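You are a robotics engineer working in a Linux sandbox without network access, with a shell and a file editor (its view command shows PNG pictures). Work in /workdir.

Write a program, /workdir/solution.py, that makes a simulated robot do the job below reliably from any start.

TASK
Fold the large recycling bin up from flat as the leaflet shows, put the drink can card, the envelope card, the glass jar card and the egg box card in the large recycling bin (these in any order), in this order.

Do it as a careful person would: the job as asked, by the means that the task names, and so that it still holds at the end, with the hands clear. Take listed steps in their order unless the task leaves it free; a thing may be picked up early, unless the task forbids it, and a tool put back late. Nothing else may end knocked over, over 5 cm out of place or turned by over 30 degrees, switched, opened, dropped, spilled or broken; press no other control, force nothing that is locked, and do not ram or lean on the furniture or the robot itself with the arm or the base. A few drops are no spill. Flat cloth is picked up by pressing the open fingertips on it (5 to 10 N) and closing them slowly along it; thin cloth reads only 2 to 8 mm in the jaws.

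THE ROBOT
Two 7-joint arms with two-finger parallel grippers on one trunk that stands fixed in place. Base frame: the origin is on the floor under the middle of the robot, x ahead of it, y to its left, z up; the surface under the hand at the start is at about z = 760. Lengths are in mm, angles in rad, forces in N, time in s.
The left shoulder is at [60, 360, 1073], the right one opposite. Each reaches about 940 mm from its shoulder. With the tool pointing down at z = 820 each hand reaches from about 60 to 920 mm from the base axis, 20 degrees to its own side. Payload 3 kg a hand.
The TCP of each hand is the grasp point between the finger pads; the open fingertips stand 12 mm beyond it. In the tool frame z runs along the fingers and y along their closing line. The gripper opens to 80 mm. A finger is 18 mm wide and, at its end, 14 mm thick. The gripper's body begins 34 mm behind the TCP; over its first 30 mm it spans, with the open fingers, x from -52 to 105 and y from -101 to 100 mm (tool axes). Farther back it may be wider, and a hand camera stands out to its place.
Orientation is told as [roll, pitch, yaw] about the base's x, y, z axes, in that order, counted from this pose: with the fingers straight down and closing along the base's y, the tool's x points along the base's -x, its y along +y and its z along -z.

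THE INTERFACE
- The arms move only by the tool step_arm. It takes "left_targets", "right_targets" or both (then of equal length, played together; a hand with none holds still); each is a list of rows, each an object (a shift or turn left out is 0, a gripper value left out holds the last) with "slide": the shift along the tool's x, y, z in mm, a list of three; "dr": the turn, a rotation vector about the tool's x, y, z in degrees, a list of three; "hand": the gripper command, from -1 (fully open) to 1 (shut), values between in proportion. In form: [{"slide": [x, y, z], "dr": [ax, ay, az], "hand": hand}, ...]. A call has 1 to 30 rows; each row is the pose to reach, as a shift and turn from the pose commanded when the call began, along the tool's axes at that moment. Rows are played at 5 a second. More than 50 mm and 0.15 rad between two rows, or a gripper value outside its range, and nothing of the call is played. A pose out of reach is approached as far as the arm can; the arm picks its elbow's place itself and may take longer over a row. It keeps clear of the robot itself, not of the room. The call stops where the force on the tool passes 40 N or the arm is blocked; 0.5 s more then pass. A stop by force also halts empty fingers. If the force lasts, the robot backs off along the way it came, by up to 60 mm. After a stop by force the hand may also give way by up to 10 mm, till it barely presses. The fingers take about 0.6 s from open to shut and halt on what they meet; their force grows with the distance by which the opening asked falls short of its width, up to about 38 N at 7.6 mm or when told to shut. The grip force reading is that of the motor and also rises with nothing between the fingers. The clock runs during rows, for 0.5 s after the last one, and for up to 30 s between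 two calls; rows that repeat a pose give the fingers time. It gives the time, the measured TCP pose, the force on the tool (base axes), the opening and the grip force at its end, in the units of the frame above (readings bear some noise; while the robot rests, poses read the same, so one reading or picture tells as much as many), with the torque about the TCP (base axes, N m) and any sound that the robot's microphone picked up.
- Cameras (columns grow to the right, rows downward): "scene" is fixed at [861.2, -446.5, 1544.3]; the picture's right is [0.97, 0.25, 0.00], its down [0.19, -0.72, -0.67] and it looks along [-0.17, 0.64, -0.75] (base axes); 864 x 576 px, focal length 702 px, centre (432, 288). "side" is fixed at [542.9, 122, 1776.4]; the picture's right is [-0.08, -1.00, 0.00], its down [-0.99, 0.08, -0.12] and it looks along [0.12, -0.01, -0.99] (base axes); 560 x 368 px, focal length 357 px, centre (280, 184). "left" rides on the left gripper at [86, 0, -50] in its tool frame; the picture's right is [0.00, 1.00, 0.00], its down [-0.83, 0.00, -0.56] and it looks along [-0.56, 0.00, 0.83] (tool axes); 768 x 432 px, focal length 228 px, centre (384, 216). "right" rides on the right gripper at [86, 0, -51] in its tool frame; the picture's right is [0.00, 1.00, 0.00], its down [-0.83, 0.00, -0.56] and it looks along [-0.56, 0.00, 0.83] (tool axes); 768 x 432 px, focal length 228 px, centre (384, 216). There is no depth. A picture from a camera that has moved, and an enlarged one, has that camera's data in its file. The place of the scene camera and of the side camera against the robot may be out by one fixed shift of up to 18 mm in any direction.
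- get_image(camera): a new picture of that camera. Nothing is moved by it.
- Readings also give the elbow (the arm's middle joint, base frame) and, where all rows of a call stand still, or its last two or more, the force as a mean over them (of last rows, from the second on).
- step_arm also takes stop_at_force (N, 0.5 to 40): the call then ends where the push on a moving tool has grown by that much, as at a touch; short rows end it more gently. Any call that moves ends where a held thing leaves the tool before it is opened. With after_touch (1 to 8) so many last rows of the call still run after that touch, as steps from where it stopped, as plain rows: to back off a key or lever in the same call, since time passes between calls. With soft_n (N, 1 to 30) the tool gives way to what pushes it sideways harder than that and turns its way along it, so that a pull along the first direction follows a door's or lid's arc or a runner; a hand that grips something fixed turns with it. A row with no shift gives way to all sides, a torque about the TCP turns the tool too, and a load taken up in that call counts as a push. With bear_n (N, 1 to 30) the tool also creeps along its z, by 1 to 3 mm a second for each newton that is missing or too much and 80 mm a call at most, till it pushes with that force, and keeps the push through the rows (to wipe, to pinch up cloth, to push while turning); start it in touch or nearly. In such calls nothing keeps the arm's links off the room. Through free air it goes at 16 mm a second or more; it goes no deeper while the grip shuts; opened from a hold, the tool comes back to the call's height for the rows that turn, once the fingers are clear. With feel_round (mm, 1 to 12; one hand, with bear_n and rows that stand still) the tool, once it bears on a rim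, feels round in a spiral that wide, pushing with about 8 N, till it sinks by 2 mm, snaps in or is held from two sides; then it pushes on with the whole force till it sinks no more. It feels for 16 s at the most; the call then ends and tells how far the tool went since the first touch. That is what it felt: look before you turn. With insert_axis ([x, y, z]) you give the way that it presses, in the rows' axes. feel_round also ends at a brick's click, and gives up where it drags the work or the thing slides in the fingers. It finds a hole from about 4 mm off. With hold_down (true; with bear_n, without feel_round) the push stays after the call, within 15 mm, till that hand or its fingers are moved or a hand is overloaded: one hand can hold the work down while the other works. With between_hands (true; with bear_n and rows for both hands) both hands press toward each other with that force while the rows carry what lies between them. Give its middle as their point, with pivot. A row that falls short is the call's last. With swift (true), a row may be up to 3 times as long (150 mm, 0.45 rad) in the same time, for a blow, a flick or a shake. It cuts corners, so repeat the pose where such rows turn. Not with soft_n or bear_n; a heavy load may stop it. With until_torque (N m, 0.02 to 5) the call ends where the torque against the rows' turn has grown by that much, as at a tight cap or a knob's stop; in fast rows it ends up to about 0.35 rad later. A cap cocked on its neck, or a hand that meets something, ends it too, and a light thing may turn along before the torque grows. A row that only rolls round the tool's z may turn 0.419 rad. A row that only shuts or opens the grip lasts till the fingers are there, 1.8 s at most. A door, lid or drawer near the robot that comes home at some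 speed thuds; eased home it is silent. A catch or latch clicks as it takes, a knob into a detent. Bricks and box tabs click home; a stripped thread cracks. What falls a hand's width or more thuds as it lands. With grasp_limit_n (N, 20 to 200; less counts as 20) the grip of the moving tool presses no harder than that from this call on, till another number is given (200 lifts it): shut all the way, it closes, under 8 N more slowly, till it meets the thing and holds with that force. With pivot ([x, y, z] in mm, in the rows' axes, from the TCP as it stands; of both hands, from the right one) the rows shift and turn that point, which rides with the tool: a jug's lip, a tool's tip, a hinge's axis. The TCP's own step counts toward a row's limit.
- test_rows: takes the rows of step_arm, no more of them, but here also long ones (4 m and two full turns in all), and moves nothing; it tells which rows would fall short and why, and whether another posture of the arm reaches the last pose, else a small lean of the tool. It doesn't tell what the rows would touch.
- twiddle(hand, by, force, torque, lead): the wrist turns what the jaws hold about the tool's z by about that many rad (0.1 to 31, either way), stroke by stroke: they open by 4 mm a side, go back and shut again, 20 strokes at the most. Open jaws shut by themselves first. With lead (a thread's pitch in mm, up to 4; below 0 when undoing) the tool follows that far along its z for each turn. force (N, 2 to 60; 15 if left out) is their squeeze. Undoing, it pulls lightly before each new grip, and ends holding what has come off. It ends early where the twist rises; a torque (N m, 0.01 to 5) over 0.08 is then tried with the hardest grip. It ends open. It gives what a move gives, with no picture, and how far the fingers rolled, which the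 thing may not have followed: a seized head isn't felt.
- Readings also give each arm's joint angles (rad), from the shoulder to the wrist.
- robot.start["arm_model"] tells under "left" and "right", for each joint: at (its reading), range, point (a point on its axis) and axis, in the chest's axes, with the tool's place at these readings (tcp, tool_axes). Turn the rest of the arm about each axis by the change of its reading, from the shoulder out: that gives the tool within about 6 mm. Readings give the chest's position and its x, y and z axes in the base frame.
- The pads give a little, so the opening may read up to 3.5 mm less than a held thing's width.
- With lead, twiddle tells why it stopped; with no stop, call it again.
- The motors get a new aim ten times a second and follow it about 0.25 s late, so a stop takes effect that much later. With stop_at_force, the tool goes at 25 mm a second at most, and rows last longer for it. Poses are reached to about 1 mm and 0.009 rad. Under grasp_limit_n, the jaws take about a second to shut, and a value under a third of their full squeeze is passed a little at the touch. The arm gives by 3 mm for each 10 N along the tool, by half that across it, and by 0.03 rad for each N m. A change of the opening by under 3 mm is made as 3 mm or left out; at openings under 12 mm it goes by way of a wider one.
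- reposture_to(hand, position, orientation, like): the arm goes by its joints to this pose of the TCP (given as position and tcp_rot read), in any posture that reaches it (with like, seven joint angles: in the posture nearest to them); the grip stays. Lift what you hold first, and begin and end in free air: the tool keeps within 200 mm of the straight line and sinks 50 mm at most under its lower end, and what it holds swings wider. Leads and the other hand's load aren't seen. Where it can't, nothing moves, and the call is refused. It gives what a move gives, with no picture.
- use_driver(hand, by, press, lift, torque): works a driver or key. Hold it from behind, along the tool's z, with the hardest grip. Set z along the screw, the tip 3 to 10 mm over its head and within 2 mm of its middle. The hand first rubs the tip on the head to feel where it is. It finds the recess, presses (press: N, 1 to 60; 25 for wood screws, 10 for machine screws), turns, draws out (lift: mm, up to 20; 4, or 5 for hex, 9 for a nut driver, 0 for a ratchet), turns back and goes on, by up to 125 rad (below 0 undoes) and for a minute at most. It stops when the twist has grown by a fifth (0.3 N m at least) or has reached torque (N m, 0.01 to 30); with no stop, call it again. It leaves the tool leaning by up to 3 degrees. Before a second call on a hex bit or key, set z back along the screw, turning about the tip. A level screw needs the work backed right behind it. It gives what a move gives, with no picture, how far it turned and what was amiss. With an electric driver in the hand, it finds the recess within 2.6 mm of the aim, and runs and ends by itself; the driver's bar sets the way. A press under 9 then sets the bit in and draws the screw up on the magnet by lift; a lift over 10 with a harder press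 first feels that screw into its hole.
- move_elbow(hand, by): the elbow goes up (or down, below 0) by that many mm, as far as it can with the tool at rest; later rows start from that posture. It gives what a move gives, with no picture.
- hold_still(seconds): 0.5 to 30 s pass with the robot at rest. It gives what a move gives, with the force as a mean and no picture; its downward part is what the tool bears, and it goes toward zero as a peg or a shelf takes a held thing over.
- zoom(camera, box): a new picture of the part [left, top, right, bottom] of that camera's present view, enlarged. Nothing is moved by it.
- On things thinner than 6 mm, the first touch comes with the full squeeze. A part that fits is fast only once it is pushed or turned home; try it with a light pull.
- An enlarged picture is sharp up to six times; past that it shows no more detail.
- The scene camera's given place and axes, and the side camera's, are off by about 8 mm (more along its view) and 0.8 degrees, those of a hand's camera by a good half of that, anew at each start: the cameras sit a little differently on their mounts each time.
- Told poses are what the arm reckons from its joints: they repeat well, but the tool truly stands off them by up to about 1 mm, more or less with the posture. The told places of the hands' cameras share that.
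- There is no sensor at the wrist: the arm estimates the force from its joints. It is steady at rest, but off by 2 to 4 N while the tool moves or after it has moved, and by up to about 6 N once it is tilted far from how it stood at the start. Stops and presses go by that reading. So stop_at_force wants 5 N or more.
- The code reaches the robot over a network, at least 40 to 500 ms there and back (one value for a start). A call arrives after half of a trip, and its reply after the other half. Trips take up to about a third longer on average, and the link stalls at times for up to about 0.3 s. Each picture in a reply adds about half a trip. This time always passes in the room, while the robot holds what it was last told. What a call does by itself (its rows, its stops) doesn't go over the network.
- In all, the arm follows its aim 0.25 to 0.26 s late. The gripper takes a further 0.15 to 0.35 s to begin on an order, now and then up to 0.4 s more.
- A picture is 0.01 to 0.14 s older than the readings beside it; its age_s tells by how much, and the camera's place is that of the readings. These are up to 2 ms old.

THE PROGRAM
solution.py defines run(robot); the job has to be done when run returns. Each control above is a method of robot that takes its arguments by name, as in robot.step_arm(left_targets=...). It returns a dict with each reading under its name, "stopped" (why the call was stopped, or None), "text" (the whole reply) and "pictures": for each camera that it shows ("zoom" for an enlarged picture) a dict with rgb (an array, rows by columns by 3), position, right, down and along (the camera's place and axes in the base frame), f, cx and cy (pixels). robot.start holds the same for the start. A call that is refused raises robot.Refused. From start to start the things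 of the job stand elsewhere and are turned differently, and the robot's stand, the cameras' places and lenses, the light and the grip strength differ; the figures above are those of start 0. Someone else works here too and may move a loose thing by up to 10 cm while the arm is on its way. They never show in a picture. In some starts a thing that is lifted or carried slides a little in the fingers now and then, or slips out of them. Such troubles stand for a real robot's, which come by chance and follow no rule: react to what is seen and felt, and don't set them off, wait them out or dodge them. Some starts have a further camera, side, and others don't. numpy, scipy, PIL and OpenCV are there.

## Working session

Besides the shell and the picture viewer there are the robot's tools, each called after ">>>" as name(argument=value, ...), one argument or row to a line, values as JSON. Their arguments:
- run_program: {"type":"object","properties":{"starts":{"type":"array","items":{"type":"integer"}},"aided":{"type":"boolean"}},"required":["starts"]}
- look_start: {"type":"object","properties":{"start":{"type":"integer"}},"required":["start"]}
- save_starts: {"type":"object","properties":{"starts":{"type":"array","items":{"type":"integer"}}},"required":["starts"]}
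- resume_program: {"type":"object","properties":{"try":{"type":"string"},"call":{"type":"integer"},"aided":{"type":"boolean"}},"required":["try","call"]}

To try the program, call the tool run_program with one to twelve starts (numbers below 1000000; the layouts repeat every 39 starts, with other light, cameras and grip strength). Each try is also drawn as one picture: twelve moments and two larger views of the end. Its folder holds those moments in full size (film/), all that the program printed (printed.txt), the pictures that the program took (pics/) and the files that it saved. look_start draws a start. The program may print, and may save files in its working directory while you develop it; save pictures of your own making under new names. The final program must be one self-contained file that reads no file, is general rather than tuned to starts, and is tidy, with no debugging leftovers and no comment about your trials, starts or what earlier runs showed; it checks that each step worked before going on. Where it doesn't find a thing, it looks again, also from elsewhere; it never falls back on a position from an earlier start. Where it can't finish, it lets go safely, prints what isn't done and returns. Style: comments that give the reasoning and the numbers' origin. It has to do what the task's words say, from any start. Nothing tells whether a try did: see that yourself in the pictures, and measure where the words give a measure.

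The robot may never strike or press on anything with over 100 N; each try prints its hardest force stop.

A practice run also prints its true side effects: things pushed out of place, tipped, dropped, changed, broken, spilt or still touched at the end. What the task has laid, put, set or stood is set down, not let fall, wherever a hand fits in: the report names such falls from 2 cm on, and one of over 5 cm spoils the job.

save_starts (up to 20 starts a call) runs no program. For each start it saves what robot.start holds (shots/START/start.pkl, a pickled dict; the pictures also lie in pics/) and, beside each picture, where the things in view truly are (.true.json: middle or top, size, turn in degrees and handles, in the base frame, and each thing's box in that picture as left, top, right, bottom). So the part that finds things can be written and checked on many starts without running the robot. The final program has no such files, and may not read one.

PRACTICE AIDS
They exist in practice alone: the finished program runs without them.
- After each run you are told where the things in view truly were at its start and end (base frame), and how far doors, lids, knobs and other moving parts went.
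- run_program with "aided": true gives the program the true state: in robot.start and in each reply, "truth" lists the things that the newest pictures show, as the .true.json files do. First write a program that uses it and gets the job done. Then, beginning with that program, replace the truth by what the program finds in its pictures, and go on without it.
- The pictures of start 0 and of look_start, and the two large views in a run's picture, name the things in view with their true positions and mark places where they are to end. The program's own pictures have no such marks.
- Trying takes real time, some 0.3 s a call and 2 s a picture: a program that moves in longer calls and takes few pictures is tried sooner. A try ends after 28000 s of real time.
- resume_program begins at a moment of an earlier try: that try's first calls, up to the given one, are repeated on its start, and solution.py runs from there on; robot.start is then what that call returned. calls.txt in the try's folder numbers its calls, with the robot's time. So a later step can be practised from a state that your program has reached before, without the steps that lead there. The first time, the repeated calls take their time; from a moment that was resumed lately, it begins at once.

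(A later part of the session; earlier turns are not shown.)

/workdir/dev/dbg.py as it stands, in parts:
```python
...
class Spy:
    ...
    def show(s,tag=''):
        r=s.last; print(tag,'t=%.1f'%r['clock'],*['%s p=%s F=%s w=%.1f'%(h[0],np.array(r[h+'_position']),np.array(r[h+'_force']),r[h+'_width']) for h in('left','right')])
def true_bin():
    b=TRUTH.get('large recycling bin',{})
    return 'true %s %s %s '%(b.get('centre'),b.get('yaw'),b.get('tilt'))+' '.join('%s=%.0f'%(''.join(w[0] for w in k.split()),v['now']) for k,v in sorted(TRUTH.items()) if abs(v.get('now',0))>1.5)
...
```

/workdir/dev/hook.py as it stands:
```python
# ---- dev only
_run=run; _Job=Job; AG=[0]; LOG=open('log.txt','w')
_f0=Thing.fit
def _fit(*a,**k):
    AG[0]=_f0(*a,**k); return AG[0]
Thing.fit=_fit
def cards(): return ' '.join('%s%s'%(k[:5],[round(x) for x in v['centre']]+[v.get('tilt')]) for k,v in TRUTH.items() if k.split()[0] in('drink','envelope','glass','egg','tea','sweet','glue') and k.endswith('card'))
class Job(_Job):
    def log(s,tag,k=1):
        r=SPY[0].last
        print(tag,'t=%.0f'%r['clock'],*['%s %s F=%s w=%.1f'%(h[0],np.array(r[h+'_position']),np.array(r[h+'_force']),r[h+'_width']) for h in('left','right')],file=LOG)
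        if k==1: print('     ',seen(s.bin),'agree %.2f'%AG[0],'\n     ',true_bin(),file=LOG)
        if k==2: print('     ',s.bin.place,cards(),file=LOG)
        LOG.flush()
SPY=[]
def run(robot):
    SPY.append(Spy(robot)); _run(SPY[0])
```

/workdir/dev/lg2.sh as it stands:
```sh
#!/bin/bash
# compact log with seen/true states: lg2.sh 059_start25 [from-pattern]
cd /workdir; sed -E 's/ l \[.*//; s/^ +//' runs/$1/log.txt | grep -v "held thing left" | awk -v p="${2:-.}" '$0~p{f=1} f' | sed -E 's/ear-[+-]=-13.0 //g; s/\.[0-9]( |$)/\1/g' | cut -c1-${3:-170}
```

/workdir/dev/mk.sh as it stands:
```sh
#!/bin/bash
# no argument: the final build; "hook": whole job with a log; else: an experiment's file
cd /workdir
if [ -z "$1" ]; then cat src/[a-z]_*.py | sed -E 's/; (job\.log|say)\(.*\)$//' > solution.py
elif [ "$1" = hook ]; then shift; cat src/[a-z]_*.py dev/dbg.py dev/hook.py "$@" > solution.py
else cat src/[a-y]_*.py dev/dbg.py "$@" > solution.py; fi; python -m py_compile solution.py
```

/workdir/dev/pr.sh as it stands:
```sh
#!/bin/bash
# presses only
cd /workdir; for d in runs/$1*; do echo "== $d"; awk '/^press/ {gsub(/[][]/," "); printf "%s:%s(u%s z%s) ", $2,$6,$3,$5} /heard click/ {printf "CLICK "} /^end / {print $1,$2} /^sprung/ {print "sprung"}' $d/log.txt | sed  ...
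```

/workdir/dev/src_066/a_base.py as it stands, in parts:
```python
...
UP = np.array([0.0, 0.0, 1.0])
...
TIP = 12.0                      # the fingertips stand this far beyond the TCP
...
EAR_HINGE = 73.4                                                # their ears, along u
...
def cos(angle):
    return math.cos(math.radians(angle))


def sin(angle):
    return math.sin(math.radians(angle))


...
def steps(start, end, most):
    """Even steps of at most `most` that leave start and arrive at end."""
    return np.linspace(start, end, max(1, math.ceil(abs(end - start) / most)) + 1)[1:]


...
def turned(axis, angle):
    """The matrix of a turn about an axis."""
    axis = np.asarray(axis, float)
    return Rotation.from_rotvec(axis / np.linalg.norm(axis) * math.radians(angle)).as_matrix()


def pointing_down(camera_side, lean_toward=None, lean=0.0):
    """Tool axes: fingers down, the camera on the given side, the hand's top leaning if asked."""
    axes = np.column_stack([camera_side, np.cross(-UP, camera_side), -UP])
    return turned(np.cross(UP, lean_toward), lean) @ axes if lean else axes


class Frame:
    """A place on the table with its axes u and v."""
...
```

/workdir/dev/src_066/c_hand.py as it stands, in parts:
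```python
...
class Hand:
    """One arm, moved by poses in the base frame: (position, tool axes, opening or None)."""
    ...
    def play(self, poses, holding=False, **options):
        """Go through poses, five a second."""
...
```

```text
truly, at the start (base frame, mm): large recycling bin middle [651.0, 183.0, 761.0], turned 110.0 degrees; drink can card middle [564.0, -163.0, 786.0], turned -89.0 degrees; large recycling bin top [647.0, 181.0, 762.0], turned 110.0 degrees; envelope card middle [566.0, -255.0, 786.0], turned -89.0 degrees; glass jar card middle [621.0, -185.0, 786.0], turned -89.0 degrees; egg box card middle [622.0, -277.0, 786.0], turned -89.0 degrees; large recycling bin right back ear middle [545.0, 246.0, 761.0], turned to 0.0 degrees (shut 90.0, open 0.0); large recycling bin back wall middle [576.0, 155.0, 761.0], turned to -0.0 degrees (shut 90.0, open 0.0); large recycling bin right outer wall middle [615.0, 281.0, 761.0], turned to -0.0 degrees (shut 90.0, open 0.0); large recycling bin right wall top middle [605.0, 310.0, 761.0], turned to 0.0 degrees (shut 90.0, open 0.0); large recycling bin right inner wall middle [594.0, 338.0, 761.0], turned to 0.0 degrees (shut 90.0, open 0.0); large recycling bin left back ear middle [610.0, 66.0, 761.0], turned to -0.0 degrees (shut 90.0, open 0.0); tea bag card middle [565.0, -209.0, 786.0], turned -89.0 degrees; large recycling bin right front ear middle [691.0, 299.0, 761.0], turned to -0.0 degrees (shut 90.0, open 0.0); large recycling bin left outer wall middle [687.0, 85.0, 761.0], turned to 0.0 degrees (shut 90.0, open 0.0); large recycling bin front wall middle [726.0, 210.0, 761.0], turned to 0.0 degrees (shut 90.0, open 0.0)
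truly, at the end (base frame, mm): large recycling bin middle [516.0, 187.0, 761.0], turned -89.0 degrees; drink can card middle [535.0, 215.0, 763.0], turned 1.0 degrees; large recycling bin top [520.0, 187.0, 762.0], turned -89.0 degrees; envelope card middle [535.0, 162.0, 763.0], turned 1.0 degrees; glass jar card middle [498.0, 214.0, 763.0], turned 1.0 degrees; egg box card middle [499.0, 161.0, 763.0], turned 1.0 degrees; large recycling bin left wall top middle [515.0, 261.0, 818.0], turned to 91.1 degrees (shut 90.0, open 0.0); large recycling bin left front ear middle [486.0, 260.0, 788.0], turned to 89.4 degrees (shut 90.0, open 0.0); large recycling bin left outer wall middle [515.0, 263.0, 790.0], turned to 89.5 degrees (shut 90.0, open 0.0); sweet wrapper card middle [568.0, -301.0, 786.0], turned -89.0 degrees; large recycling bin left inner wall middle [515.0, 258.0, 790.0], turned to 88.2 degrees (shut 90.0, open 0.0); large recycling bin left back ear middle [544.0, 261.0, 788.0], turned to 89.4 degrees (shut 90.0, open 0.0); large recycling bin front wall middle [465.0, 186.0, 790.0], turned to 90.0 degrees (shut 90.0, open 0.0); tea bag card middle [567.0, -209.0, 786.0], turned -89.0 degrees
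truly, parts that move: large recycling bin right back ear turns from 90 (shut) to 0 (open) degrees: 0 at the start, -29.9 to 172.1 on the way, 89.4 at the end; large recycling bin back wall turns from 90 (shut) to 0 (open) degrees: -0 at the start, -0 to 154.2 on the way, 89.9 at the end; large recycling bin right outer wall turns from 90 (shut) to 0 (open) degrees: -0 at the start, -0 to 90.4 on the way, 89.5 at the end; large recycling bin right wall top turns from 90 (shut) to 0 (open) degrees: 0 at the start, 0 to 103.5 on the way, 90.8 at the end; large recycling bin right inner wall turns from 90 (shut) to 0 (open) degrees: 0 at the start, 0 to 104.8 on the way, 88.5 at the end; large recycling bin left back ear turns from 90 (shut) to 0 (open) degrees: -0 at the start, -29.9 to 172.1 on the way, 89.4 at the end; large recycling bin right front ear turns from 90 (shut) to 0 (open) degrees: -0 at the start, -27.5 to 172.1 on the way, 89.4 at the end; large recycling bin left outer wall turns from 90 (shut) to 0 (open) degrees: 0 at the start, -0.1 to 90.4 on the way, 89.5 at the end

start 7827: the program ran to its end; ended at 530 s after 252 calls; force stops 0; side effects: none; picture: runs/071_start7827/film.png
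truly, at the start (base frame, mm): large recycling bin middle [559.0, 176.0, 761.0], turned 36.0 degrees; drink can card middle [504.0, -243.0, 786.0], turned 73.0 degrees; large recycling bin top [556.0, 179.0, 762.0], turned 36.0 degrees; envelope card middle [532.0, -155.0, 786.0], turned 73.0 degrees; glass jar card middle [458.0, -204.0, 786.0], turned 73.0 degrees; egg box card middle [485.0, -117.0, 786.0], turned 73.0 degrees; tea bag card middle [518.0, -199.0, 786.0], turned 73.0 degrees; glue tube card middle [472.0, -160.0, 786.0], turned 73.0 degrees; card holder middle [498.0, -169.0, 769.0], turned 73.0 degrees; sweet wrapper card middle [546.0, -111.0, 786.0], turned 73.0 degrees; large recycling bin front wall middle [605.0, 111.0, 761.0], turned to 0.0 degrees (shut 90.0, open 0.0); large recycling bin right outer wall middle [644.0, 237.0, 761.0], turned to 0.1 degrees (shut 90.0, open 0.0); large recycling bin back wall middle [512.0, 240.0, 761.0], turned to 0.0 degrees (shut 90.0, open 0.0); large recycling bin right front ear middle [682.0, 168.0, 761.0], turned to 0.2 degrees (shut 90.0, open 0.0); large recycling bin right back ear middle [591.0, 295.0, 761.0], turned to -0.0 degrees (shut 90.0, open 0.0); large recycling bin right wall top middle [669.0, 255.0, 761.0], turned to 0.0 degrees (shut 90.0, open 0.0)
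truly, at the end (base frame, mm): large recycling bin middle [517.0, 194.0, 761.0], turned -89.0 degrees; drink can card middle [534.0, 221.0, 763.0], turned -179.0 degrees; large recycling bin top [521.0, 194.0, 762.0], turned -89.0 degrees; envelope card middle [534.0, 167.0, 763.0], turned -179.0 degrees; glass jar card middle [497.0, 221.0, 763.0], turned -180.0 degrees; egg box card middle [499.0, 167.0, 763.0], turned -179.0 degrees; large recycling bin left wall top middle [516.0, 268.0, 818.0], turned to 92.1 degrees (shut 90.0, open 0.0); large recycling bin left front ear middle [488.0, 267.0, 788.0], turned to 89.4 degrees (shut 90.0, open 0.0); large recycling bin left outer wall middle [516.0, 270.0, 790.0], turned to 89.5 degrees (shut 90.0, open 0.0); large recycling bin left inner wall middle [516.0, 265.0, 790.0], turned to 87.2 degrees (shut 90.0, open 0.0); large recycling bin left back ear middle [545.0, 268.0, 788.0], turned to 89.4 degrees (shut 90.0, open 0.0); large recycling bin front wall middle [466.0, 193.0, 790.0], turned to 90.2 degrees (shut 90.0, open 0.0); tea bag card middle [517.0, -199.0, 786.0], turned 72.0 degrees
truly, parts that move: large recycling bin front wall turns from 90 (shut) to 0 (open) degrees: 0 at the start, 0 to 154 on the way, 90.2 at the end; large recycling bin right outer wall turns from 90 (shut) to 0 (open) degrees: 0.1 at the start, 0 to 90.4 on the way, 89.5 at the end; large recycling bin back wall turns from 90 (shut) to 0 (open) degrees: 0 at the start, 0 to 153.5 on the way, 90 at the end; large recycling bin right front ear turns from 90 (shut) to 0 (open) degrees: 0.2 at the start, -28.6 to 172 on the way, 89.4 at the end; large recycling bin right back ear turns from 90 (shut) to 0 (open) degrees: -0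 at the start, -27.5 to 172 on the way, 89.4 at the end; large recycling bin right wall top turns from 90 (shut) to 0 (open) degrees: 0 at the start, 0 to 103.8 on the way, 92.2 at the end; large recycling bin left back ear turns from 90 (shut) to 0 (open) degrees: 0 at the start, -27.5 to 172 on the way, 89.4 at the end; large recycling bin left outer wall turns from 90 (shut) to 0 (open) degrees: 0 at the start, -0.1 to 90.5 on the way, 89.5 at the end

start 7828: the program ran to its end; ended at 431 s after 235 calls; force stops 0; side effects: none; picture: runs/071_start7828/film.png
truly, at the start (base frame, mm): large recycling bin middle [625.0, 224.0, 761.0], turned 68.0 degrees; drink can card middle [588.0, -16.0, 786.0], turned -82.0 degrees; large recycling bin top [621.0, 226.0, 762.0], turned 68.0 degrees; envelope card middle [601.0, -108.0, 786.0], turned -82.0 degrees; glass jar card middle [647.0, -32.0, 786.0], turned -82.0 degrees; egg box card middle [659.0, -123.0, 786.0], turned -82.0 degrees; large recycling bin right back ear middle [588.0, 342.0, 761.0], turned to -0.0 degrees (shut 90.0, open 0.0); sweet wrapper card middle [607.0, -153.0, 786.0], turned -82.0 degrees; large recycling bin right outer wall middle [664.0, 321.0, 761.0], turned to 0.0 degrees (shut 90.0, open 0.0); large recycling bin back wall middle [551.0, 254.0, 761.0], turned to -0.0 degrees (shut 90.0, open 0.0); large recycling bin right wall top middle [675.0, 350.0, 761.0], turned to -0.0 degrees (shut 90.0, open 0.0); large recycling bin right inner wall middle [686.0, 378.0, 761.0], turned to -0.0 degrees (shut 90.0, open 0.0); large recycling bin right front ear middle [733.0, 284.0, 761.0], turned to -0.0 degrees (shut 90.0, open 0.0); large recycling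 bin front wall middle [699.0, 195.0, 761.0], turned to -0.0 degrees (shut 90.0, open 0.0); tea bag card middle [595.0, -62.0, 786.0], turned -82.0 degrees; large recycling bin left back ear middle [517.0, 164.0, 761.0], turned to 0.0 degrees (shut 90.0, open 0.0)
truly, at the end (base frame, mm): large recycling bin middle [544.0, 219.0, 761.0], turned -90.0 degrees; drink can card middle [560.0, 246.0, 763.0], turned 0.0 degrees; large recycling bin top [548.0, 219.0, 762.0], turned -90.0 degrees; envelope card middle [562.0, 191.0, 763.0], turned 0.0 degrees; glass jar card middle [526.0, 247.0, 763.0], turned 0.0 degrees; egg box card middle [527.0, 190.0, 763.0], turned 0.0 degrees; large recycling bin left wall top middle [544.0, 293.0, 818.0], turned to 90.7 degrees (shut 90.0, open 0.0); large recycling bin left front ear middle [515.0, 293.0, 788.0], turned to 89.4 degrees (shut 90.0, open 0.0); large recycling bin left outer wall middle [544.0, 295.0, 790.0], turned to 89.5 degrees (shut 90.0, open 0.0); large recycling bin left inner wall middle [544.0, 290.0, 790.0], turned to 88.6 degrees (shut 90.0, open 0.0); large recycling bin left back ear middle [573.0, 293.0, 788.0], turned to 89.4 degrees (shut 90.0, open 0.0); large recycling bin front wall middle [493.0, 219.0, 790.0], turned to 89.9 degrees (shut 90.0, open 0.0)
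truly, parts that move: large recycling bin right back ear turns from 90 (shut) to 0 (open) degrees: -0 at the start, -30.2 to 172.1 on the way, 89.4 at the end; large recycling bin right outer wall turns from 90 (shut) to 0 (open) degrees: 0 at the start, 0 to 90.4 on the way, 89.5 at the end; large recycling bin back wall turns from 90 (shut) to 0 (open) degrees: -0 at the start, -0 to 154.3 on the way, 89.4 at the end; large recycling bin right wall top turns from 90 (shut) to 0 (open) degrees: -0 at the start, -0 to 103.7 on the way, 90.7 at the end; large recycling bin right inner wall turns from 90 (shut) to 0 (open) degrees: -0 at the start, -0 to 102.1 on the way, 88.5 at the end; large recycling bin right front ear turns from 90 (shut) to 0 (open) degrees: -0 at the start, -27.5 to 172.1 on the way, 89.4 at the end; large recycling bin front wall turns from 90 (shut) to 0 (open) degrees: -0 at the start, -0 to 153.7 on the way, 89.9 at the end; large recycling bin left back ear turns from 90 (shut) to 0 (open) degrees: 0 at the start, -30.2 to 172.1 on the way, 89.4 at the end

start 7830: the program ran to its end; ended at 216 s after 110 calls; force stops 1, the hardest at 40 N; side effects: none; picture: runs/071_start7830/film.png
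truly, at the start (base frame, mm): large recycling bin middle [681.0, 96.0, 763.0], turned -161.0 degrees; drink can card middle [716.0, -179.0, 786.0], turned 127.0 degrees; large recycling bin top [682.0, 92.0, 764.0], turned -161.0 degrees; envelope card middle [660.0, -106.0, 786.0], turned 127.0 degrees; glass jar card middle [657.0, -195.0, 786.0], turned 127.0 degrees; egg box card middle [602.0, -122.0, 786.0], turned 127.0 degrees; glue tube card middle [630.0, -158.0, 786.0], turned 127.0 degrees; tea bag card middle [688.0, -143.0, 786.0], turned 127.0 degrees; card holder middle [652.0, -141.0, 769.0], turned 127.0 degrees; sweet wrapper card middle [633.0, -69.0, 786.0], turned 127.0 degrees; large recycling bin front wall middle [655.0, 171.0, 762.0], turned to -0.0 degrees (shut 90.0, open 0.0); large recycling bin right front ear middle [565.0, 139.0, 761.0], turned to 0.1 degrees (shut 90.0, open 0.0); large recycling bin left front ear middle [746.0, 201.0, 763.0], turned to -0.0 degrees (shut 90.0, open 0.0); large recycling bin right outer wall middle [582.0, 62.0, 762.0], turned to 0.1 degrees (shut 90.0, open 0.0); large recycling bin right wall top middle [553.0, 52.0, 761.0], turned to 0.0 degrees (shut 90.0, open 0.0); large recycling bin left outer wall middle [780.0, 130.0, 764.0], turned to 0.0 degrees (shut 90.0, open 0.0)
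truly, at the end (base frame, mm): large recycling bin middle [619.0, 234.0, 761.0], turned -91.0 degrees; drink can card middle [716.0, -179.0, 786.0], turned 127.0 degrees; large recycling bin top [623.0, 234.0, 762.0], turned -91.0 degrees; envelope card middle [660.0, -106.0, 786.0], turned 127.0 degrees; glass jar card middle [657.0, -195.0, 786.0], turned 127.0 degrees; egg box card middle [602.0, -122.0, 786.0], turned 127.0 degrees; large recycling bin left front ear middle [566.0, 331.0, 788.0], turned to -12.1 degrees (shut 90.0, open 0.0); large recycling bin left inner wall middle [623.0, 400.0, 762.0], turned to 0.1 degrees (shut 90.0, open 0.0); large recycling bin left wall top middle [622.0, 369.0, 762.0], turned to -0.0 degrees (shut 90.0, open 0.0); large recycling bin left outer wall middle [621.0, 339.0, 761.0], turned to 0.5 degrees (shut 90.0, open 0.0); large recycling bin front wall middle [568.0, 235.0, 790.0], turned to 90.8 degrees (shut 90.0, open 0.0); large recycling bin left back ear middle [657.0, 315.0, 792.0], turned to 68.7 degrees (shut 90.0, open 0.0)
truly, parts that move: large recycling bin front wall turns from 90 (shut) to 0 (open) degrees: -0 at the start, -0 to 153.6 on the way, 90.8 at the end; large recycling bin right front ear turns from 90 (shut) to 0 (open) degrees: 0.1 at the start, -29.7 to 0.4 on the way, -14 at the end; large recycling bin left front ear turns from 90 (shut) to 0 (open) degrees: -0 at the start, -27.5 to 0.2 on the way, -12.1 at the end; large recycling bin right outer wall turns from 90 (shut) to 0 (open) degrees: 0.1 at the start, -0.1 to 12.5 on the way, 0.4 at the end; large recycling bin right wall top turns from 90 (shut) to 0 (open) degrees: 0 at the start, -0.9 to 4.4 on the way, 1 at the end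; large recycling bin left outer wall turns from 90 (shut) to 0 (open) degrees: 0 at the start, -0.2 to 4 on the way, 0.5 at the end; large recycling bin right inner wall turns from 90 (shut) to 0 (open) degrees: -0 at the start, -0.1 to 2.9 on the way, 1.1 at the end; large recycling bin left wall top turns from 90 (shut) to 0 (open) degrees: -0 at the start, -0 to 0.1 on the way, -0 at the end
I had to stop: I have lost sight of the bin.
Not done: the bin isn't folded up, and no card is in it.

start 7831: the program ran to its end; ended at 580 s after 272 calls; force stops 0; side effects: none; picture: runs/071_start7831/film.png
truly, at the start (base frame, mm): large recycling bin middle [702.0, 229.0, 762.0], turned -180.0 degrees; drink can card middle [623.0, -121.0, 786.0], turned 19.0 degrees; large recycling bin top [702.0, 225.0, 763.0], turned -180.0 degrees; envelope card middle [710.0, -91.0, 786.0], turned 19.0 degrees; glass jar card middle [627.0, -61.0, 786.0], turned 19.0 degrees; egg box card middle [714.0, -31.0, 786.0], turned 19.0 degrees; tea bag card middle [667.0, -106.0, 786.0], turned 19.0 degrees; glue tube card middle [671.0, -46.0, 786.0], turned 19.0 degrees; card holder middle [680.0, -72.0, 769.0], turned 19.0 degrees; large recycling bin right inner wall middle [536.0, 228.0, 761.0], turned to 0.1 degrees (shut 90.0, open 0.0); large recycling bin right wall top middle [566.0, 228.0, 761.0], turned to 0.1 degrees (shut 90.0, open 0.0); large recycling bin right outer wall middle [597.0, 228.0, 761.0], turned to 0.4 degrees (shut 90.0, open 0.0); large recycling bin right front ear middle [606.0, 306.0, 761.0], turned to 0.1 degrees (shut 90.0, open 0.0); sweet wrapper card middle [754.0, -77.0, 786.0], turned 19.0 degrees; large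 recycling bin right back ear middle [606.0, 151.0, 761.0], turned to 0.4 degrees (shut 90.0, open 0.0); large recycling bin front wall middle [701.0, 309.0, 762.0], turned to -0.0 degrees (shut 90.0, open 0.0)
truly, at the end (base frame, mm): large recycling bin middle [545.0, 219.0, 761.0], turned 90.0 degrees; drink can card middle [561.0, 247.0, 763.0], turned 180.0 degrees; large recycling bin top [541.0, 219.0, 762.0], turned 90.0 degrees; envelope card middle [563.0, 190.0, 763.0], turned 180.0 degrees; glass jar card middle [526.0, 245.0, 763.0], turned 180.0 degrees; egg box card middle [526.0, 193.0, 763.0], turned 180.0 degrees; large recycling bin right wall top middle [545.0, 293.0, 818.0], turned to 91.3 degrees (shut 90.0, open 0.0); large recycling bin right back ear middle [516.0, 293.0, 788.0], turned to 89.4 degrees (shut 90.0, open 0.0); large recycling bin right outer wall middle [545.0, 295.0, 790.0], turned to 89.5 degrees (shut 90.0, open 0.0); large recycling bin right inner wall middle [545.0, 290.0, 790.0], turned to 88.0 degrees (shut 90.0, open 0.0); large recycling bin right front ear middle [574.0, 293.0, 788.0], turned to 89.4 degrees (shut 90.0, open 0.0); large recycling bin back wall middle [494.0, 219.0, 790.0], turned to 89.7 degrees (shut 90.0, open 0.0)
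truly, parts that move: large recycling bin right inner wall turns from 90 (shut) to 0 (open) degrees: 0.1 at the start, -0.1 to 106.8 on the way, 88 at the end; large recycling bin right wall top turns from 90 (shut) to 0 (open) degrees: 0.1 at the start, -1 to 103.4 on the way, 91.3 at the end; large recycling bin right outer wall turns from 90 (shut) to 0 (open) degrees: 0.4 at the start, -0.3 to 90.4 on the way, 89.5 at the end; large recycling bin right front ear turns from 90 (shut) to 0 (open) degrees: 0.1 at the start, -27.5 to 172.1 on the way, 89.4 at the end; large recycling bin right back ear turns from 90 (shut) to 0 (open) degrees: 0.4 at the start, -27.5 to 172.1 on the way, 89.4 at the end; large recycling bin front wall turns from 90 (shut) to 0 (open) degrees: -0 at the start, -0 to 153.2 on the way, 90.2 at the end; large recycling bin back wall turns from 90 (shut) to 0 (open) degrees: -0 at the start, -0 to 153.5 on the way, 89.7 at the end; large recycling bin left back ear turns from 90 (shut) to 0 (open) degrees: -0 at the start, -27.5 to 172.1 on the way, 89.4 at the end
```

```bash
cd /workdir; dev/pr.sh 071 | tr '\n' ' ' | sed 's/== runs.071_start/\n/g; s/(u[^)]*)//g'; echo; dev/lg2.sh 071_start7830 | grep -v "^true None"; grep -h "STOP" runs/071*/log.txt | grep -v "left hand): the held"; grep -c "^wall" runs/071*/log.txt | tr '\n' ' '; grep -h "False" runs/071*/log.txt | cut -c1-30
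```

```text
7804 CLICK 7.2:6.6 end True CLICK 7.2:7.0 end True 
7815 CLICK 7.2:7.0 end True CLICK 7.2:7.6 end True 
7816 CLICK 7.2:7.3 end True CLICK 7.2:7.6 end True 
7819 CLICK 7.2:7.7 end True CLICK 7.2:7.4 end True 
7820 CLICK 7.2:8.2 end True CLICK 7.2:7.6 end True 
7821 CLICK 7.2:7.1 end True CLICK 7.2:6.8 end True 
7823 CLICK 7.2:7.2 end True CLICK 7.2:7.2 end True 
7826 CLICK 7.2:7.0 end True CLICK 7.2:7.3 end True 
7827 CLICK 7.2:7.3 end True CLICK 7.2:7.3 end True 
7828 CLICK 7.2:6.7 end True CLICK 7.2:6.7 end True 
7830 
7831 CLICK 7.2:6.6 end True CLICK 7.2:6.8 end True 
survey 532 850 t=14
x=682 y=94 yaw=18 agree 0.98 
drag x=682 y=94 yaw=18 [-100   -0.    -0. ] 38
stray [815  91 760. ] 29.999999999999996
drag x=589 y=92 yaw=18 [ 43 103   0. ] 8
drag x=632 y=178 yaw=16 [ 1 17  0. ] 8
swing x=632 y=195 yaw=16 50
drag x=579 y=236 yaw=63 [69 -8  0. ] 8
swing x=646 y=226 yaw=62 27.767760089833104
held t=112
x=610 y=226 yaw=88 agree 0.97 
wall+ t=135
x=617 y=227 yaw=86 wall+=91 ear++=-13 agree 0.86 
wall- t=158
x=613 y=227 yaw=88 wall+=91 ear++=-13 wall-=93 ear+-=-13 agree 0.77 
[STOP t=166 stopped in row 17 (right hand): the force on the tool passed its limit at 40 N (]
fork t=176
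x=617 y=226 yaw=88 wall+=91 ear++=-13 wall-=82 ear+-=65 agree 0.68 
gripped t=182
x=616 y=226 yaw=89 wall+=93 ear++=-13 wall-=73 ear+-=65 agree 0.83 
  [STOP t=166 stopped in row 17 (right hand): the force on the tool passed its limit at 40 N (]
runs/071_start7804/log.txt:2 runs/071_start7815/log.txt:2 runs/071_start7816/log.txt:2 runs/071_start7819/log.txt:2 runs/071_start7820/log.txt:2 runs/071_start7821/log.txt:2 runs/071_start7823/log.txt:2 runs/071_start7826/log.txt:2 runs/071_start7827/log.txt:2 runs/071_start7828/log.txt:2 runs/071_start7830/log.txt:2 runs/071_start7831/log.txt:2 
```

View /workdir/runs/071_start7830/film.png

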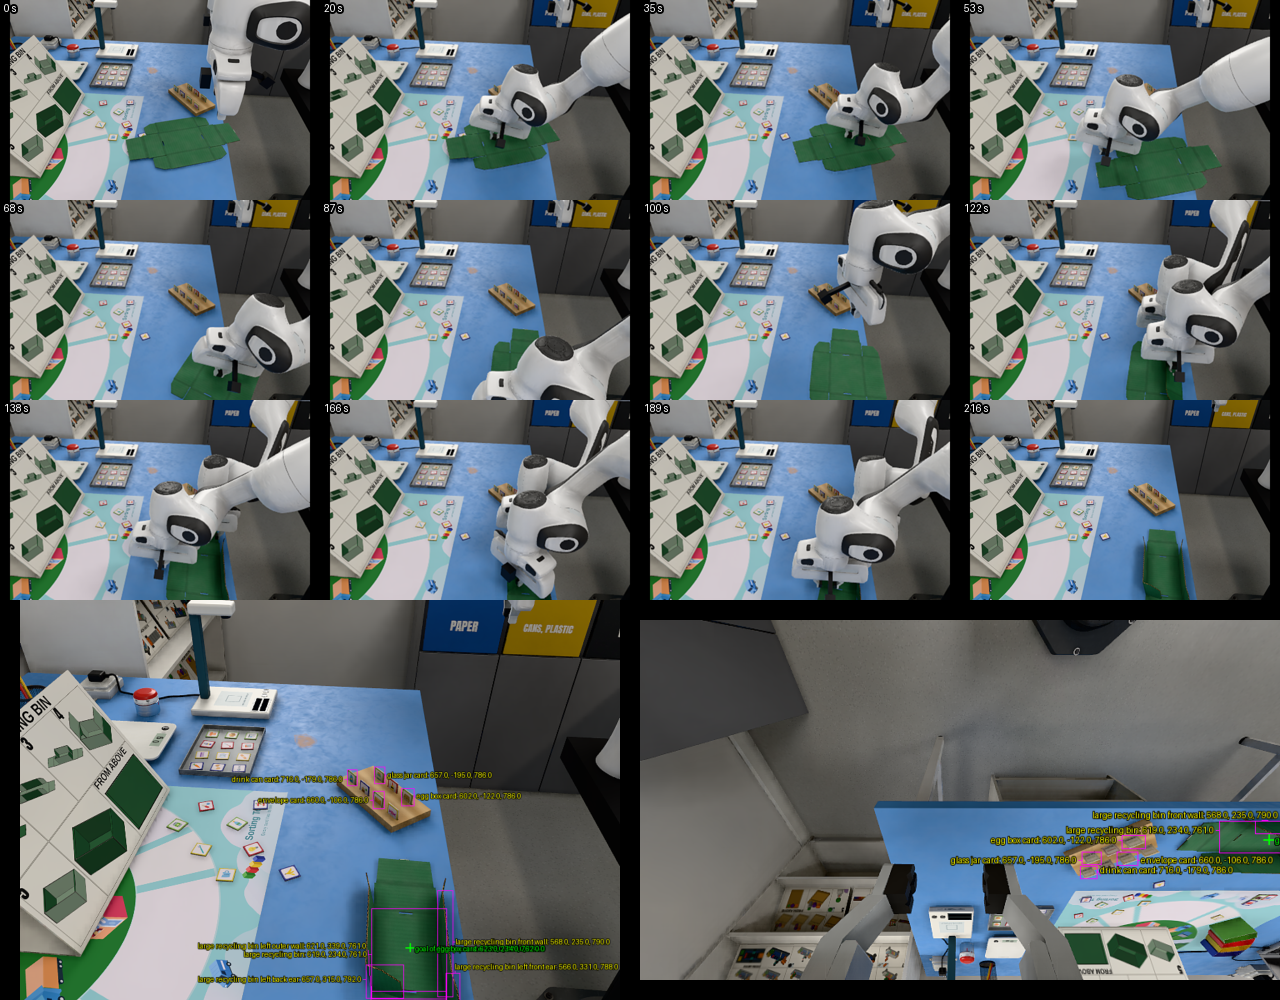

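```bash
cd /workdir; grep "^held\|^wall\|^fork\|^gripped" runs/071_start7830/log.txt; awk '$2>155 && $2<200' runs/071_start7830/calls.txt | tr '\n' ';'; ls runs/071_start7830/film; ls runs/071_start7830/pics | grep png | tail -12; grep -h "^held\|^wall" runs/071_start78{04,15,16,19}/log.txt | sed 's/ l .* r / r /'
```

```text
held t=112 l [611.9 335.9 910.2] F=[-1.9 -1.7  0. ] w=79.5 r [606.2  74.4 775.3] F=[-5.5 -2.9 25. ] w=76.2
wall+ t=135 l [614.3 337.2 909.6] F=[-1.6 -2.9  0.1] w=79.9 r [608.5  75.  775.1] F=[-0.7 -2.6 26. ] w=76.2
wall- t=158 l [623.9 336.9 910.4] F=[-1.4 -3.6  0.6] w=79.9 r [608.1  75.4 775.3] F=[-1.4 -1.  24. ] w=76.2
fork t=176 l [616.8 337.9 910.1] F=[-1.8 -2.7 -1.3] w=79.9 r [607.8  71.  864.9] F=[0.5 1.3 0. ] w=76.2
gripped t=182 l [620.3 336.5 910.5] F=[-1.6 -3.1  2. ] w=79.9 r [563.2 168.  805.7] F=[0.5 1.3 0.6] w=1.5
73 156.8 s step_arm;74 158.2 s step_arm;75 158.3 s get_image;76 160.0 s step_arm;77 161.2 s step_arm;78 165.8 s step_arm;79 167.9 s step_arm;80 169.1 s step_arm;81 170.3 s step_arm;82 171.5 s step_arm;83 175.7 s step_arm;84 175.8 s get_image;85 178.1 s step_arm;86 179.8 s step_arm;87 181.2 s step_arm;88 182.0 s step_arm;89 182.3 s get_image;90 184.2 s step_arm;91 188.6 s step_arm;92 190.0 s step_arm;93 191.8 s step_arm;94 193.0 s step_arm;95 194.7 s step_arm;96 194.8 s get_image;97 196.3 s step_arm;98 196.4 s get_image;99 198.1 s step_arm;100 198.2 s get_image;101 199.7 s step_arm;102 199.8 s get_image;00_0s.png
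01_20s.png
02_35s.png
03_53s.png
04_68s.png
05_87s.png
06_100s.png
07_122s.png
08_138s.png
09_166s.png
10_189s.png
11_216s.png
067_left.png
070_left.png
077_left.png
087_left.png
097_left.png
108_left.png
113_left.png
121_left.png
123_left.png
125_left.png
128_left.png
130_left.png
held t=117 r [572.4  86.5 774.6] F=[-5.2 -5.4 24.9] w=76.3
wall+ t=140 r [574.1  87.3 774.3] F=[-1.  -2.9 25.8] w=76.3
wall- t=164 r [573.8  88.3 774.3] F=[-0.2 -2.3 23. ] w=76.3
held t=102 r [616.3  32.8 774.1] F=[-8.6 -2.5 24.2] w=76.1
wall+ t=130 r [618.5  33.5 774.1] F=[-4.2 -1.6 25.8] w=76.1
wall- t=156 r [618.   34.  774.2] F=[-1.5 -0.5 24.7] w=76.1
held t=97 r [660.2 158.6 774.2] F=[-3.9 -4.7 24.6] w=76.2
wall+ t=121 r [661.7 159.2 774.3] F=[-0.1 -1.8 26.2] w=76.2
wall- t=144 r [661.1 159.7 774.3] F=[-1.9 -2.7 25.2] w=76.2
held t=67 r [636.3 144.2 774.4] F=[-5.7 -5.1 24. ] w=77.0
wall+ t=91 r [638.  145.  774.5] F=[-1.4 -2.9 24.6] w=76.8
wall- t=116 r [637.4 145.6 774.3] F=[-2.7 -3.9 24.3] w=76.6
```

```bash
cd /workdir; python - <<'E'
from PIL import Image
d='runs/071_start7830/'
ims=[Image.open(d+'film/09_166s.png').convert('RGB')]+[Image.open(d+'pics/%s_left.png'%n).convert('RGB') for n in ('097','108','113','121')]
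print([i.size for i in ims])
W=Image.new('RGB',(1536,432*2+0))
W.paste(ims[0].resize((648,432)),(0,0)); W.paste(ims[1],(768,0)); W.paste(ims[2],(0,432)); W.paste(ims[4],(768,432)); W.save('dev/t.png')
E
cat > dev/e42.py <<'E'
def run(robot):
    robot=Spy(robot); rd=dict(robot.start); L=Hand(robot,'left',rd); R=Hand(robot,'right',rd)
    frame=Frame(613.5,227.5,88.3); side=-1
    outward, hinge = frame.v * side, frame.at(EAR_HINGE, 53 * side, 22 + TIP)
    def at(angle, opening, shift=0):
        return (hinge + 35 * (frame.u * cos(angle) - outward * sin(angle)) + shift,
                turned(UP, -side * angle) @ pointing_down(-side * frame.u), opening)
    robot.show('start')
    try:
      for a0,a1 in((0,60),(60,90),(90,105),(105,115),(115,125),(125,135)):
        L.play([at(angle, 5) for angle in steps(a0, a1, 8.4)]); robot.show('a%d'%a1); print(np.array(rd['left_joint angles']).round(2).tolist(),rd['left_elbow'],rd['right_elbow'])
    except Halted as e: print(e, robot.last['text'][:600])
    robot.get_image(camera='scene'); robot.get_image(camera='right'); print(true_bin())
E
dev/mk.sh dev/e42.py
```

```text
[(640, 400), (768, 432), (768, 432), (768, 432), (768, 432)]
```

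View /workdir/dev/t.png

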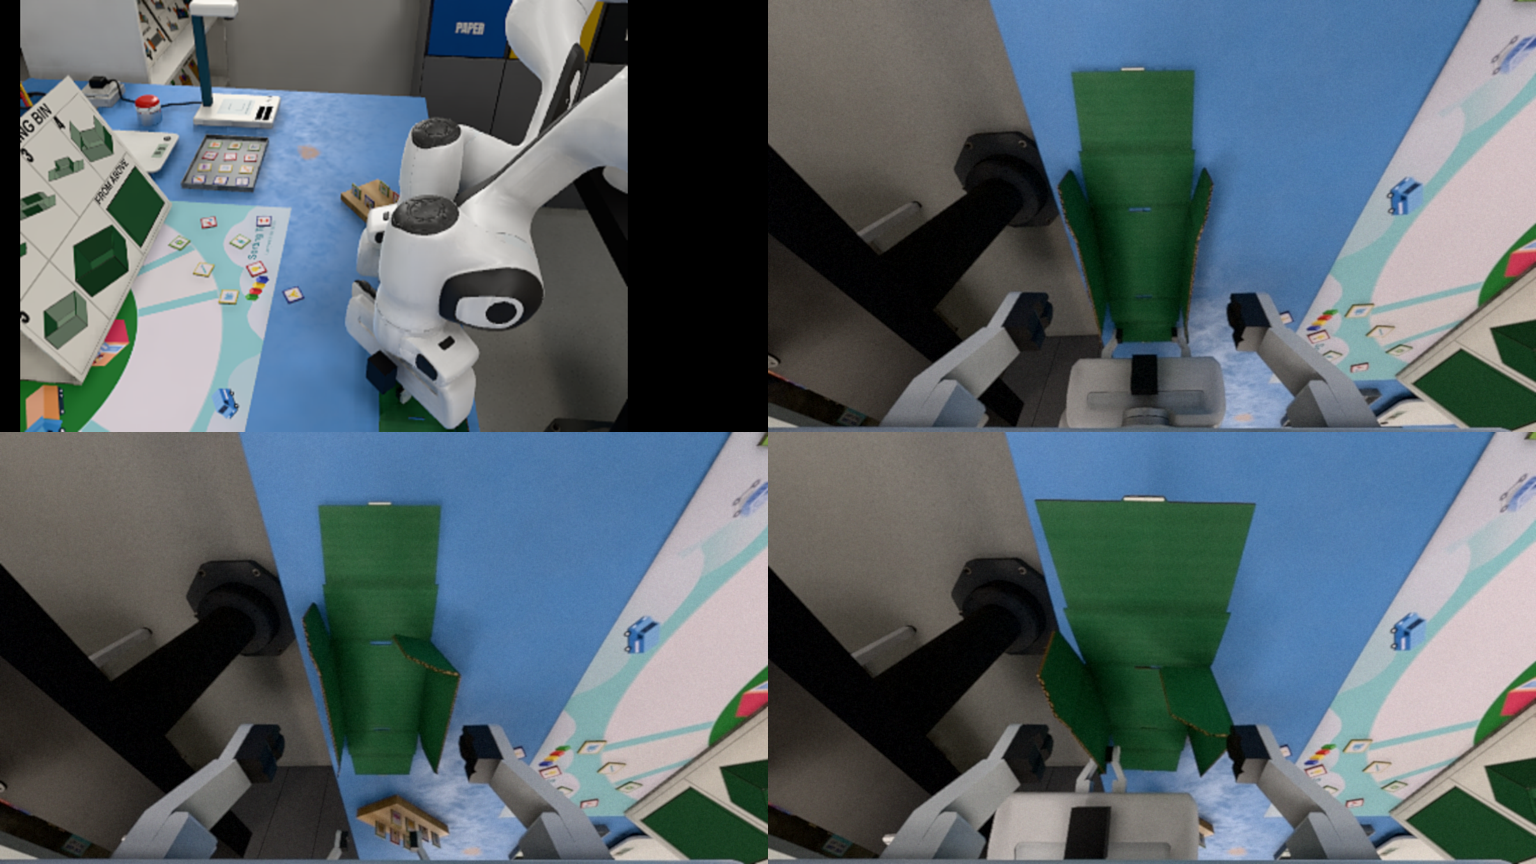

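>>> resume_program(
  try="071_start7830",
  call=77,
  aided=true,
)

```text
start 7830: the program ran to its end; ended at 170 s after 8 calls; force stops 0; side effects: big bin left back ear is still touched; big bin right inner is still touched; picture: runs/072_start7830/film.png
truly, at the start (base frame, mm): large recycling bin middle [681.0, 96.0, 763.0], turned -161.0 degrees; drink can card middle [716.0, -179.0, 786.0], turned 127.0 degrees; large recycling bin top [682.0, 92.0, 764.0], turned -161.0 degrees; envelope card middle [660.0, -106.0, 786.0], turned 127.0 degrees; glass jar card middle [657.0, -195.0, 786.0], turned 127.0 degrees; egg box card middle [602.0, -122.0, 786.0], turned 127.0 degrees; glue tube card middle [630.0, -158.0, 786.0], turned 127.0 degrees; tea bag card middle [688.0, -143.0, 786.0], turned 127.0 degrees; card holder middle [652.0, -141.0, 769.0], turned 127.0 degrees; sweet wrapper card middle [633.0, -69.0, 786.0], turned 127.0 degrees; large recycling bin front wall middle [655.0, 171.0, 762.0], turned to -0.0 degrees (shut 90.0, open 0.0); large recycling bin right front ear middle [565.0, 139.0, 761.0], turned to 0.1 degrees (shut 90.0, open 0.0); large recycling bin left front ear middle [746.0, 201.0, 763.0], turned to -0.0 degrees (shut 90.0, open 0.0); large recycling bin right outer wall middle [582.0, 62.0, 762.0], turned to 0.1 degrees (shut 90.0, open 0.0); large recycling bin right wall top middle [553.0, 52.0, 761.0], turned to 0.0 degrees (shut 90.0, open 0.0); large recycling bin left outer wall middle [780.0, 130.0, 764.0], turned to 0.0 degrees (shut 90.0, open 0.0)
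truly, at the end (base frame, mm): large recycling bin middle [613.0, 228.0, 761.0], turned -92.0 degrees; drink can card middle [716.0, -179.0, 786.0], turned 127.0 degrees; large recycling bin top [617.0, 228.0, 762.0], turned -92.0 degrees; envelope card middle [660.0, -106.0, 786.0], turned 127.0 degrees; glass jar card middle [657.0, -195.0, 786.0], turned 127.0 degrees; egg box card middle [602.0, -122.0, 786.0], turned 127.0 degrees; large recycling bin left back ear middle [653.0, 285.0, 790.0], turned to 131.5 degrees (shut 90.0, open 0.0); large recycling bin right inner wall middle [606.0, 63.0, 761.0], turned to 1.0 degrees (shut 90.0, open 0.0); large recycling bin right wall top middle [607.0, 93.0, 761.0], turned to -0.9 degrees (shut 90.0, open 0.0); large recycling bin right outer wall middle [608.0, 124.0, 761.0], turned to -0.0 degrees (shut 90.0, open 0.0); large recycling bin back wall middle [667.0, 226.0, 789.0], turned to 83.6 degrees (shut 90.0, open 0.0); large recycling bin left outer wall middle [617.0, 333.0, 761.0], turned to -0.0 degrees (shut 90.0, open 0.0); large recycling bin right back ear middle [667.0, 131.0, 787.0], turned to -12.2 degrees (shut 90.0, open 0.0); large recycling bin right front ear middle [553.0, 136.0, 788.0], turned to -12.4 degrees (shut 90.0, open 0.0); large recycling bin front wall middle [562.0, 230.0, 790.0], turned to 90.9 degrees (shut 90.0, open 0.0); large recycling bin left front ear middle [561.0, 326.0, 788.0], turned to -12.4 degrees (shut 90.0, open 0.0)
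truly, parts that move: large recycling bin front wall turns from 90 (shut) to 0 (open) degrees: -0 at the start, -0 to 153.6 on the way, 90.9 at the end; large recycling bin right front ear turns from 90 (shut) to 0 (open) degrees: 0.1 at the start, -27.5 to 0.4 on the way, -12.4 at the end; large recycling bin left front ear turns from 90 (shut) to 0 (open) degrees: -0 at the start, -27.5 to 0.2 on the way, -12.4 at the end; large recycling bin right outer wall turns from 90 (shut) to 0 (open) degrees: 0.1 at the start, -0.1 to 0.3 on the way, -0 at the end; large recycling bin right wall top turns from 90 (shut) to 0 (open) degrees: 0 at the start, -0.9 to 0 on the way, -0.9 at the end; large recycling bin left outer wall turns from 90 (shut) to 0 (open) degrees: 0 at the start, 0 to 4 on the way, -0 at the end; large recycling bin right inner wall turns from 90 (shut) to 0 (open) degrees: -0 at the start, -0.1 to 1 on the way, 1 at the end; large recycling bin left wall top turns from 90 (shut) to 0 (open) degrees: -0 at the start, -0 to 0.1 on the way, 0.1 at the end
start t=161.2 l p=[670.9 335.3 793.5] F=[-1.2 -2.  -0.1] w=5.5 r p=[607.8  75.5 775.5] F=[-1.7 -0.6 24.5] w=76.2
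a60 t=164.2 l p=[637.4 317.1 793. ] F=[-0.3 -0.8 -1.1] w=5.5 r p=[607.8  75.5 775.5] F=[-1.4 -0.3 24.3] w=76.2
[-0.05, 0.56, 0.12, 2.09, -0.14, 0.5, -0.38] [297.0, 363.1, 1298.0] [316.1, -212.9, 1212.9]
a90 t=165.6 l p=[633.7 300.9 794.6] F=[-1.9 -2.  -0.9] w=5.5 r p=[607.9  75.5 775.5] F=[-1.5 -0.2 24.3] w=76.2
[0.07, 0.55, 0.03, 2.1, -0.02, 0.49, 0.09] [293.9, 340.9, 1300.0] [316.1, -212.9, 1212.9]
a105 t=166.6 l p=[634.9 291.8 793.5] F=[-1.   0.1  0.4] w=5.5 r p=[607.9  75.5 775.5] F=[-1.3 -0.5 24.5] w=76.2
[0.15, 0.55, -0.03, 2.09, 0.02, 0.49, 0.34] [293.9, 327.2, 1299.0] [316.1, -212.9, 1212.9]
a115 t=167.6 l p=[636.8 284.8 794.2] F=[-1.3 -0.2 -1. ] w=5.5 r p=[607.9  75.5 775.5] F=[-1.2 -0.4 24. ] w=76.2
[0.19, 0.56, -0.05, 2.08, 0.06, 0.51, 0.49] [294.0, 320.0, 1298.0] [316.1, -212.9, 1212.9]
a125 t=168.6 l p=[639.  280.2 793.2] F=[-2.5 -0.9 -0.2] w=5.5 r p=[607.9  75.5 775.5] F=[-1.8 -0.7 24.8] w=76.2
[0.23, 0.56, -0.09, 2.07, 0.1, 0.5, 0.65] [294.0, 312.9, 1295.9] [316.1, -212.9, 1212.9]
a135 t=169.6 l p=[643.4 275.8 794.8] F=[-1.  -2.9  2.2] w=5.5 r p=[607.9  75.5 775.5] F=[-1.5 -0.2 24.7] w=76.2
[0.27, 0.58, -0.12, 2.05, 0.13, 0.52, 0.8] [294.9, 306.0, 1294.1] [316.1, -212.9, 1212.9]
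true [613.0, 228.0, 761.0] -92.0 0 bw=84 fw=91 lbe=132 lfe=-12 rbe=-12 rfe=-12
```

```bash
cd /workdir; cat > dev/e43.py <<'E'
def run(robot):
    robot=Spy(robot); print(robot.start['text'][:900]); robot.get_image(camera='scene'); print(true_bin())
E
dev/mk.sh dev/e43.py
```

```text
(no output)
```

>>> resume_program(
  try="071_start7830",
  call=78,
  aided=true,
)

```text
start 7830: the program ran to its end; ended at 166 s after 1 calls; force stops 1, the hardest at 40 N; side effects: big bin left back ear is still touched; big bin right inner is still touched; picture: runs/073_start7830/film.png
truly, at the start (base frame, mm): large recycling bin middle [681.0, 96.0, 763.0], turned -161.0 degrees; drink can card middle [716.0, -179.0, 786.0], turned 127.0 degrees; large recycling bin top [682.0, 92.0, 764.0], turned -161.0 degrees; envelope card middle [660.0, -106.0, 786.0], turned 127.0 degrees; glass jar card middle [657.0, -195.0, 786.0], turned 127.0 degrees; egg box card middle [602.0, -122.0, 786.0], turned 127.0 degrees; glue tube card middle [630.0, -158.0, 786.0], turned 127.0 degrees; tea bag card middle [688.0, -143.0, 786.0], turned 127.0 degrees; card holder middle [652.0, -141.0, 769.0], turned 127.0 degrees; sweet wrapper card middle [633.0, -69.0, 786.0], turned 127.0 degrees; large recycling bin front wall middle [655.0, 171.0, 762.0], turned to -0.0 degrees (shut 90.0, open 0.0); large recycling bin right front ear middle [565.0, 139.0, 761.0], turned to 0.1 degrees (shut 90.0, open 0.0); large recycling bin left front ear middle [746.0, 201.0, 763.0], turned to -0.0 degrees (shut 90.0, open 0.0); large recycling bin right outer wall middle [582.0, 62.0, 762.0], turned to 0.1 degrees (shut 90.0, open 0.0); large recycling bin right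 wall top middle [553.0, 52.0, 761.0], turned to 0.0 degrees (shut 90.0, open 0.0); large recycling bin left outer wall middle [780.0, 130.0, 764.0], turned to 0.0 degrees (shut 90.0, open 0.0)
truly, at the end (base frame, mm): large recycling bin middle [615.0, 227.0, 761.0], turned -91.0 degrees; drink can card middle [716.0, -179.0, 786.0], turned 127.0 degrees; large recycling bin top [619.0, 227.0, 762.0], turned -91.0 degrees; glass jar card middle [657.0, -195.0, 786.0], turned 127.0 degrees; large recycling bin left back ear middle [652.0, 285.0, 789.0], turned to 131.8 degrees (shut 90.0, open 0.0); large recycling bin right inner wall middle [611.0, 62.0, 761.0], turned to -0.0 degrees (shut 90.0, open 0.0); large recycling bin right wall top middle [612.0, 92.0, 761.0], turned to 0.1 degrees (shut 90.0, open 0.0); large recycling bin right outer wall middle [613.0, 123.0, 761.0], turned to 0.0 degrees (shut 90.0, open 0.0); large recycling bin back wall middle [668.0, 226.0, 790.0], turned to 85.0 degrees (shut 90.0, open 0.0); large recycling bin left outer wall middle [617.0, 332.0, 761.0], turned to 0.5 degrees (shut 90.0, open 0.0); large recycling bin right front ear middle [557.0, 133.0, 788.0], turned to -12.4 degrees (shut 90.0, open 0.0); large recycling bin right back ear middle [671.0, 131.0, 787.0], turned to -12.2 degrees (shut 90.0, open 0.0); large recycling bin front wall middle [564.0, 228.0, 790.0], turned to 90.8 degrees (shut 90.0, open 0.0); large recycling bin left front ear middle [561.0, 323.0, 788.0], turned to -12.4 degrees (shut 90.0, open 0.0); large recycling bin left wall top middle [617.0, 363.0, 762.0], turned to 0.1 degrees (shut 90.0, open 0.0); large recycling bin left inner wall middle [618.0, 393.0, 762.0], turned to 0.1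 degrees (shut 90.0, open 0.0)
truly, parts that move: large recycling bin front wall turns from 90 (shut) to 0 (open) degrees: -0 at the start, -0 to 90.9 on the way, 90.8 at the end; large recycling bin right front ear turns from 90 (shut) to 0 (open) degrees: 0.1 at the start, -12.4 to 0.1 on the way, -12.4 at the end; large recycling bin left front ear turns from 90 (shut) to 0 (open) degrees: -0 at the start, -12.4 to -0 on the way, -12.4 at the end; large recycling bin right outer wall turns from 90 (shut) to 0 (open) degrees: 0.1 at the start, -0 to 0.1 on the way, 0 at the end; large recycling bin right wall top turns from 90 (shut) to 0 (open) degrees: 0 at the start, -0.9 to 0.1 on the way, 0.1 at the end; large recycling bin left outer wall turns from 90 (shut) to 0 (open) degrees: 0 at the start, 0 to 0.5 on the way, 0.5 at the end; large recycling bin left back ear turns from 90 (shut) to 0 (open) degrees: -5.8 at the start, -5.8 to 131.8 on the way, 131.8 at the end; large recycling bin right inner wall turns from 90 (shut) to 0 (open) degrees: 1 at the start, -0 to 1 on the way, -0 at the end
  [STOP t=166 stopped in row 17 (right hand): the force on the tool passed its limit at 40 N (]
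clock: 165.8
left_position: [642.9, 275.5, 793.4]
left_tcp_rot: [0.002, -0.006, 0.752]
left_force: [-2.2, -1.1, -0.7]
left_torque: [0.14, -0.1, -0.14]
left_width: 4.8
left_gripper_force: 0.8
left_joint angles: [0.278, 0.576, -0.127, 2.056, 0.131, 0.515, 0.812]
left_elbow: [294.1, 304.1, 1292.9]
right_position: [609.0, 75.2, 775.9]
right_tcp_rot: [-0.002, -0.051, 1.545]
right_force: [-0.2, 0.2, 3.7]
right_torque: [-0.18, 0.13, 0.09]
right_width: 76.2
right_gripper_force: 0.1
right_joint angles: [0.454, 0.878, 0.244, 1.569, -0.234, 0.689, -0.756]
right_elbow: [316.0, -212.9, 1212.8]
left joints allow a turn about the tool's z of: [5.236, -1.745]
chest position: [0.1, 0.0, 1073.1]
chest axes: [[1.0, 0.0, 0.0001], [0.0, 1.0, 0.0], [-0.0001, 0.0, 1.0]]
stops so far: 1, the hardest at 40 N
stopped in row 17 (right hand): the force on the tool passed its limit at 40 N (the readings are from aft
true [615.0, 227.0, 761.0] -91.0 0 bw=85 fw=91 lbe=132 lfe=-12 rbe=-12 rfe=-12
```

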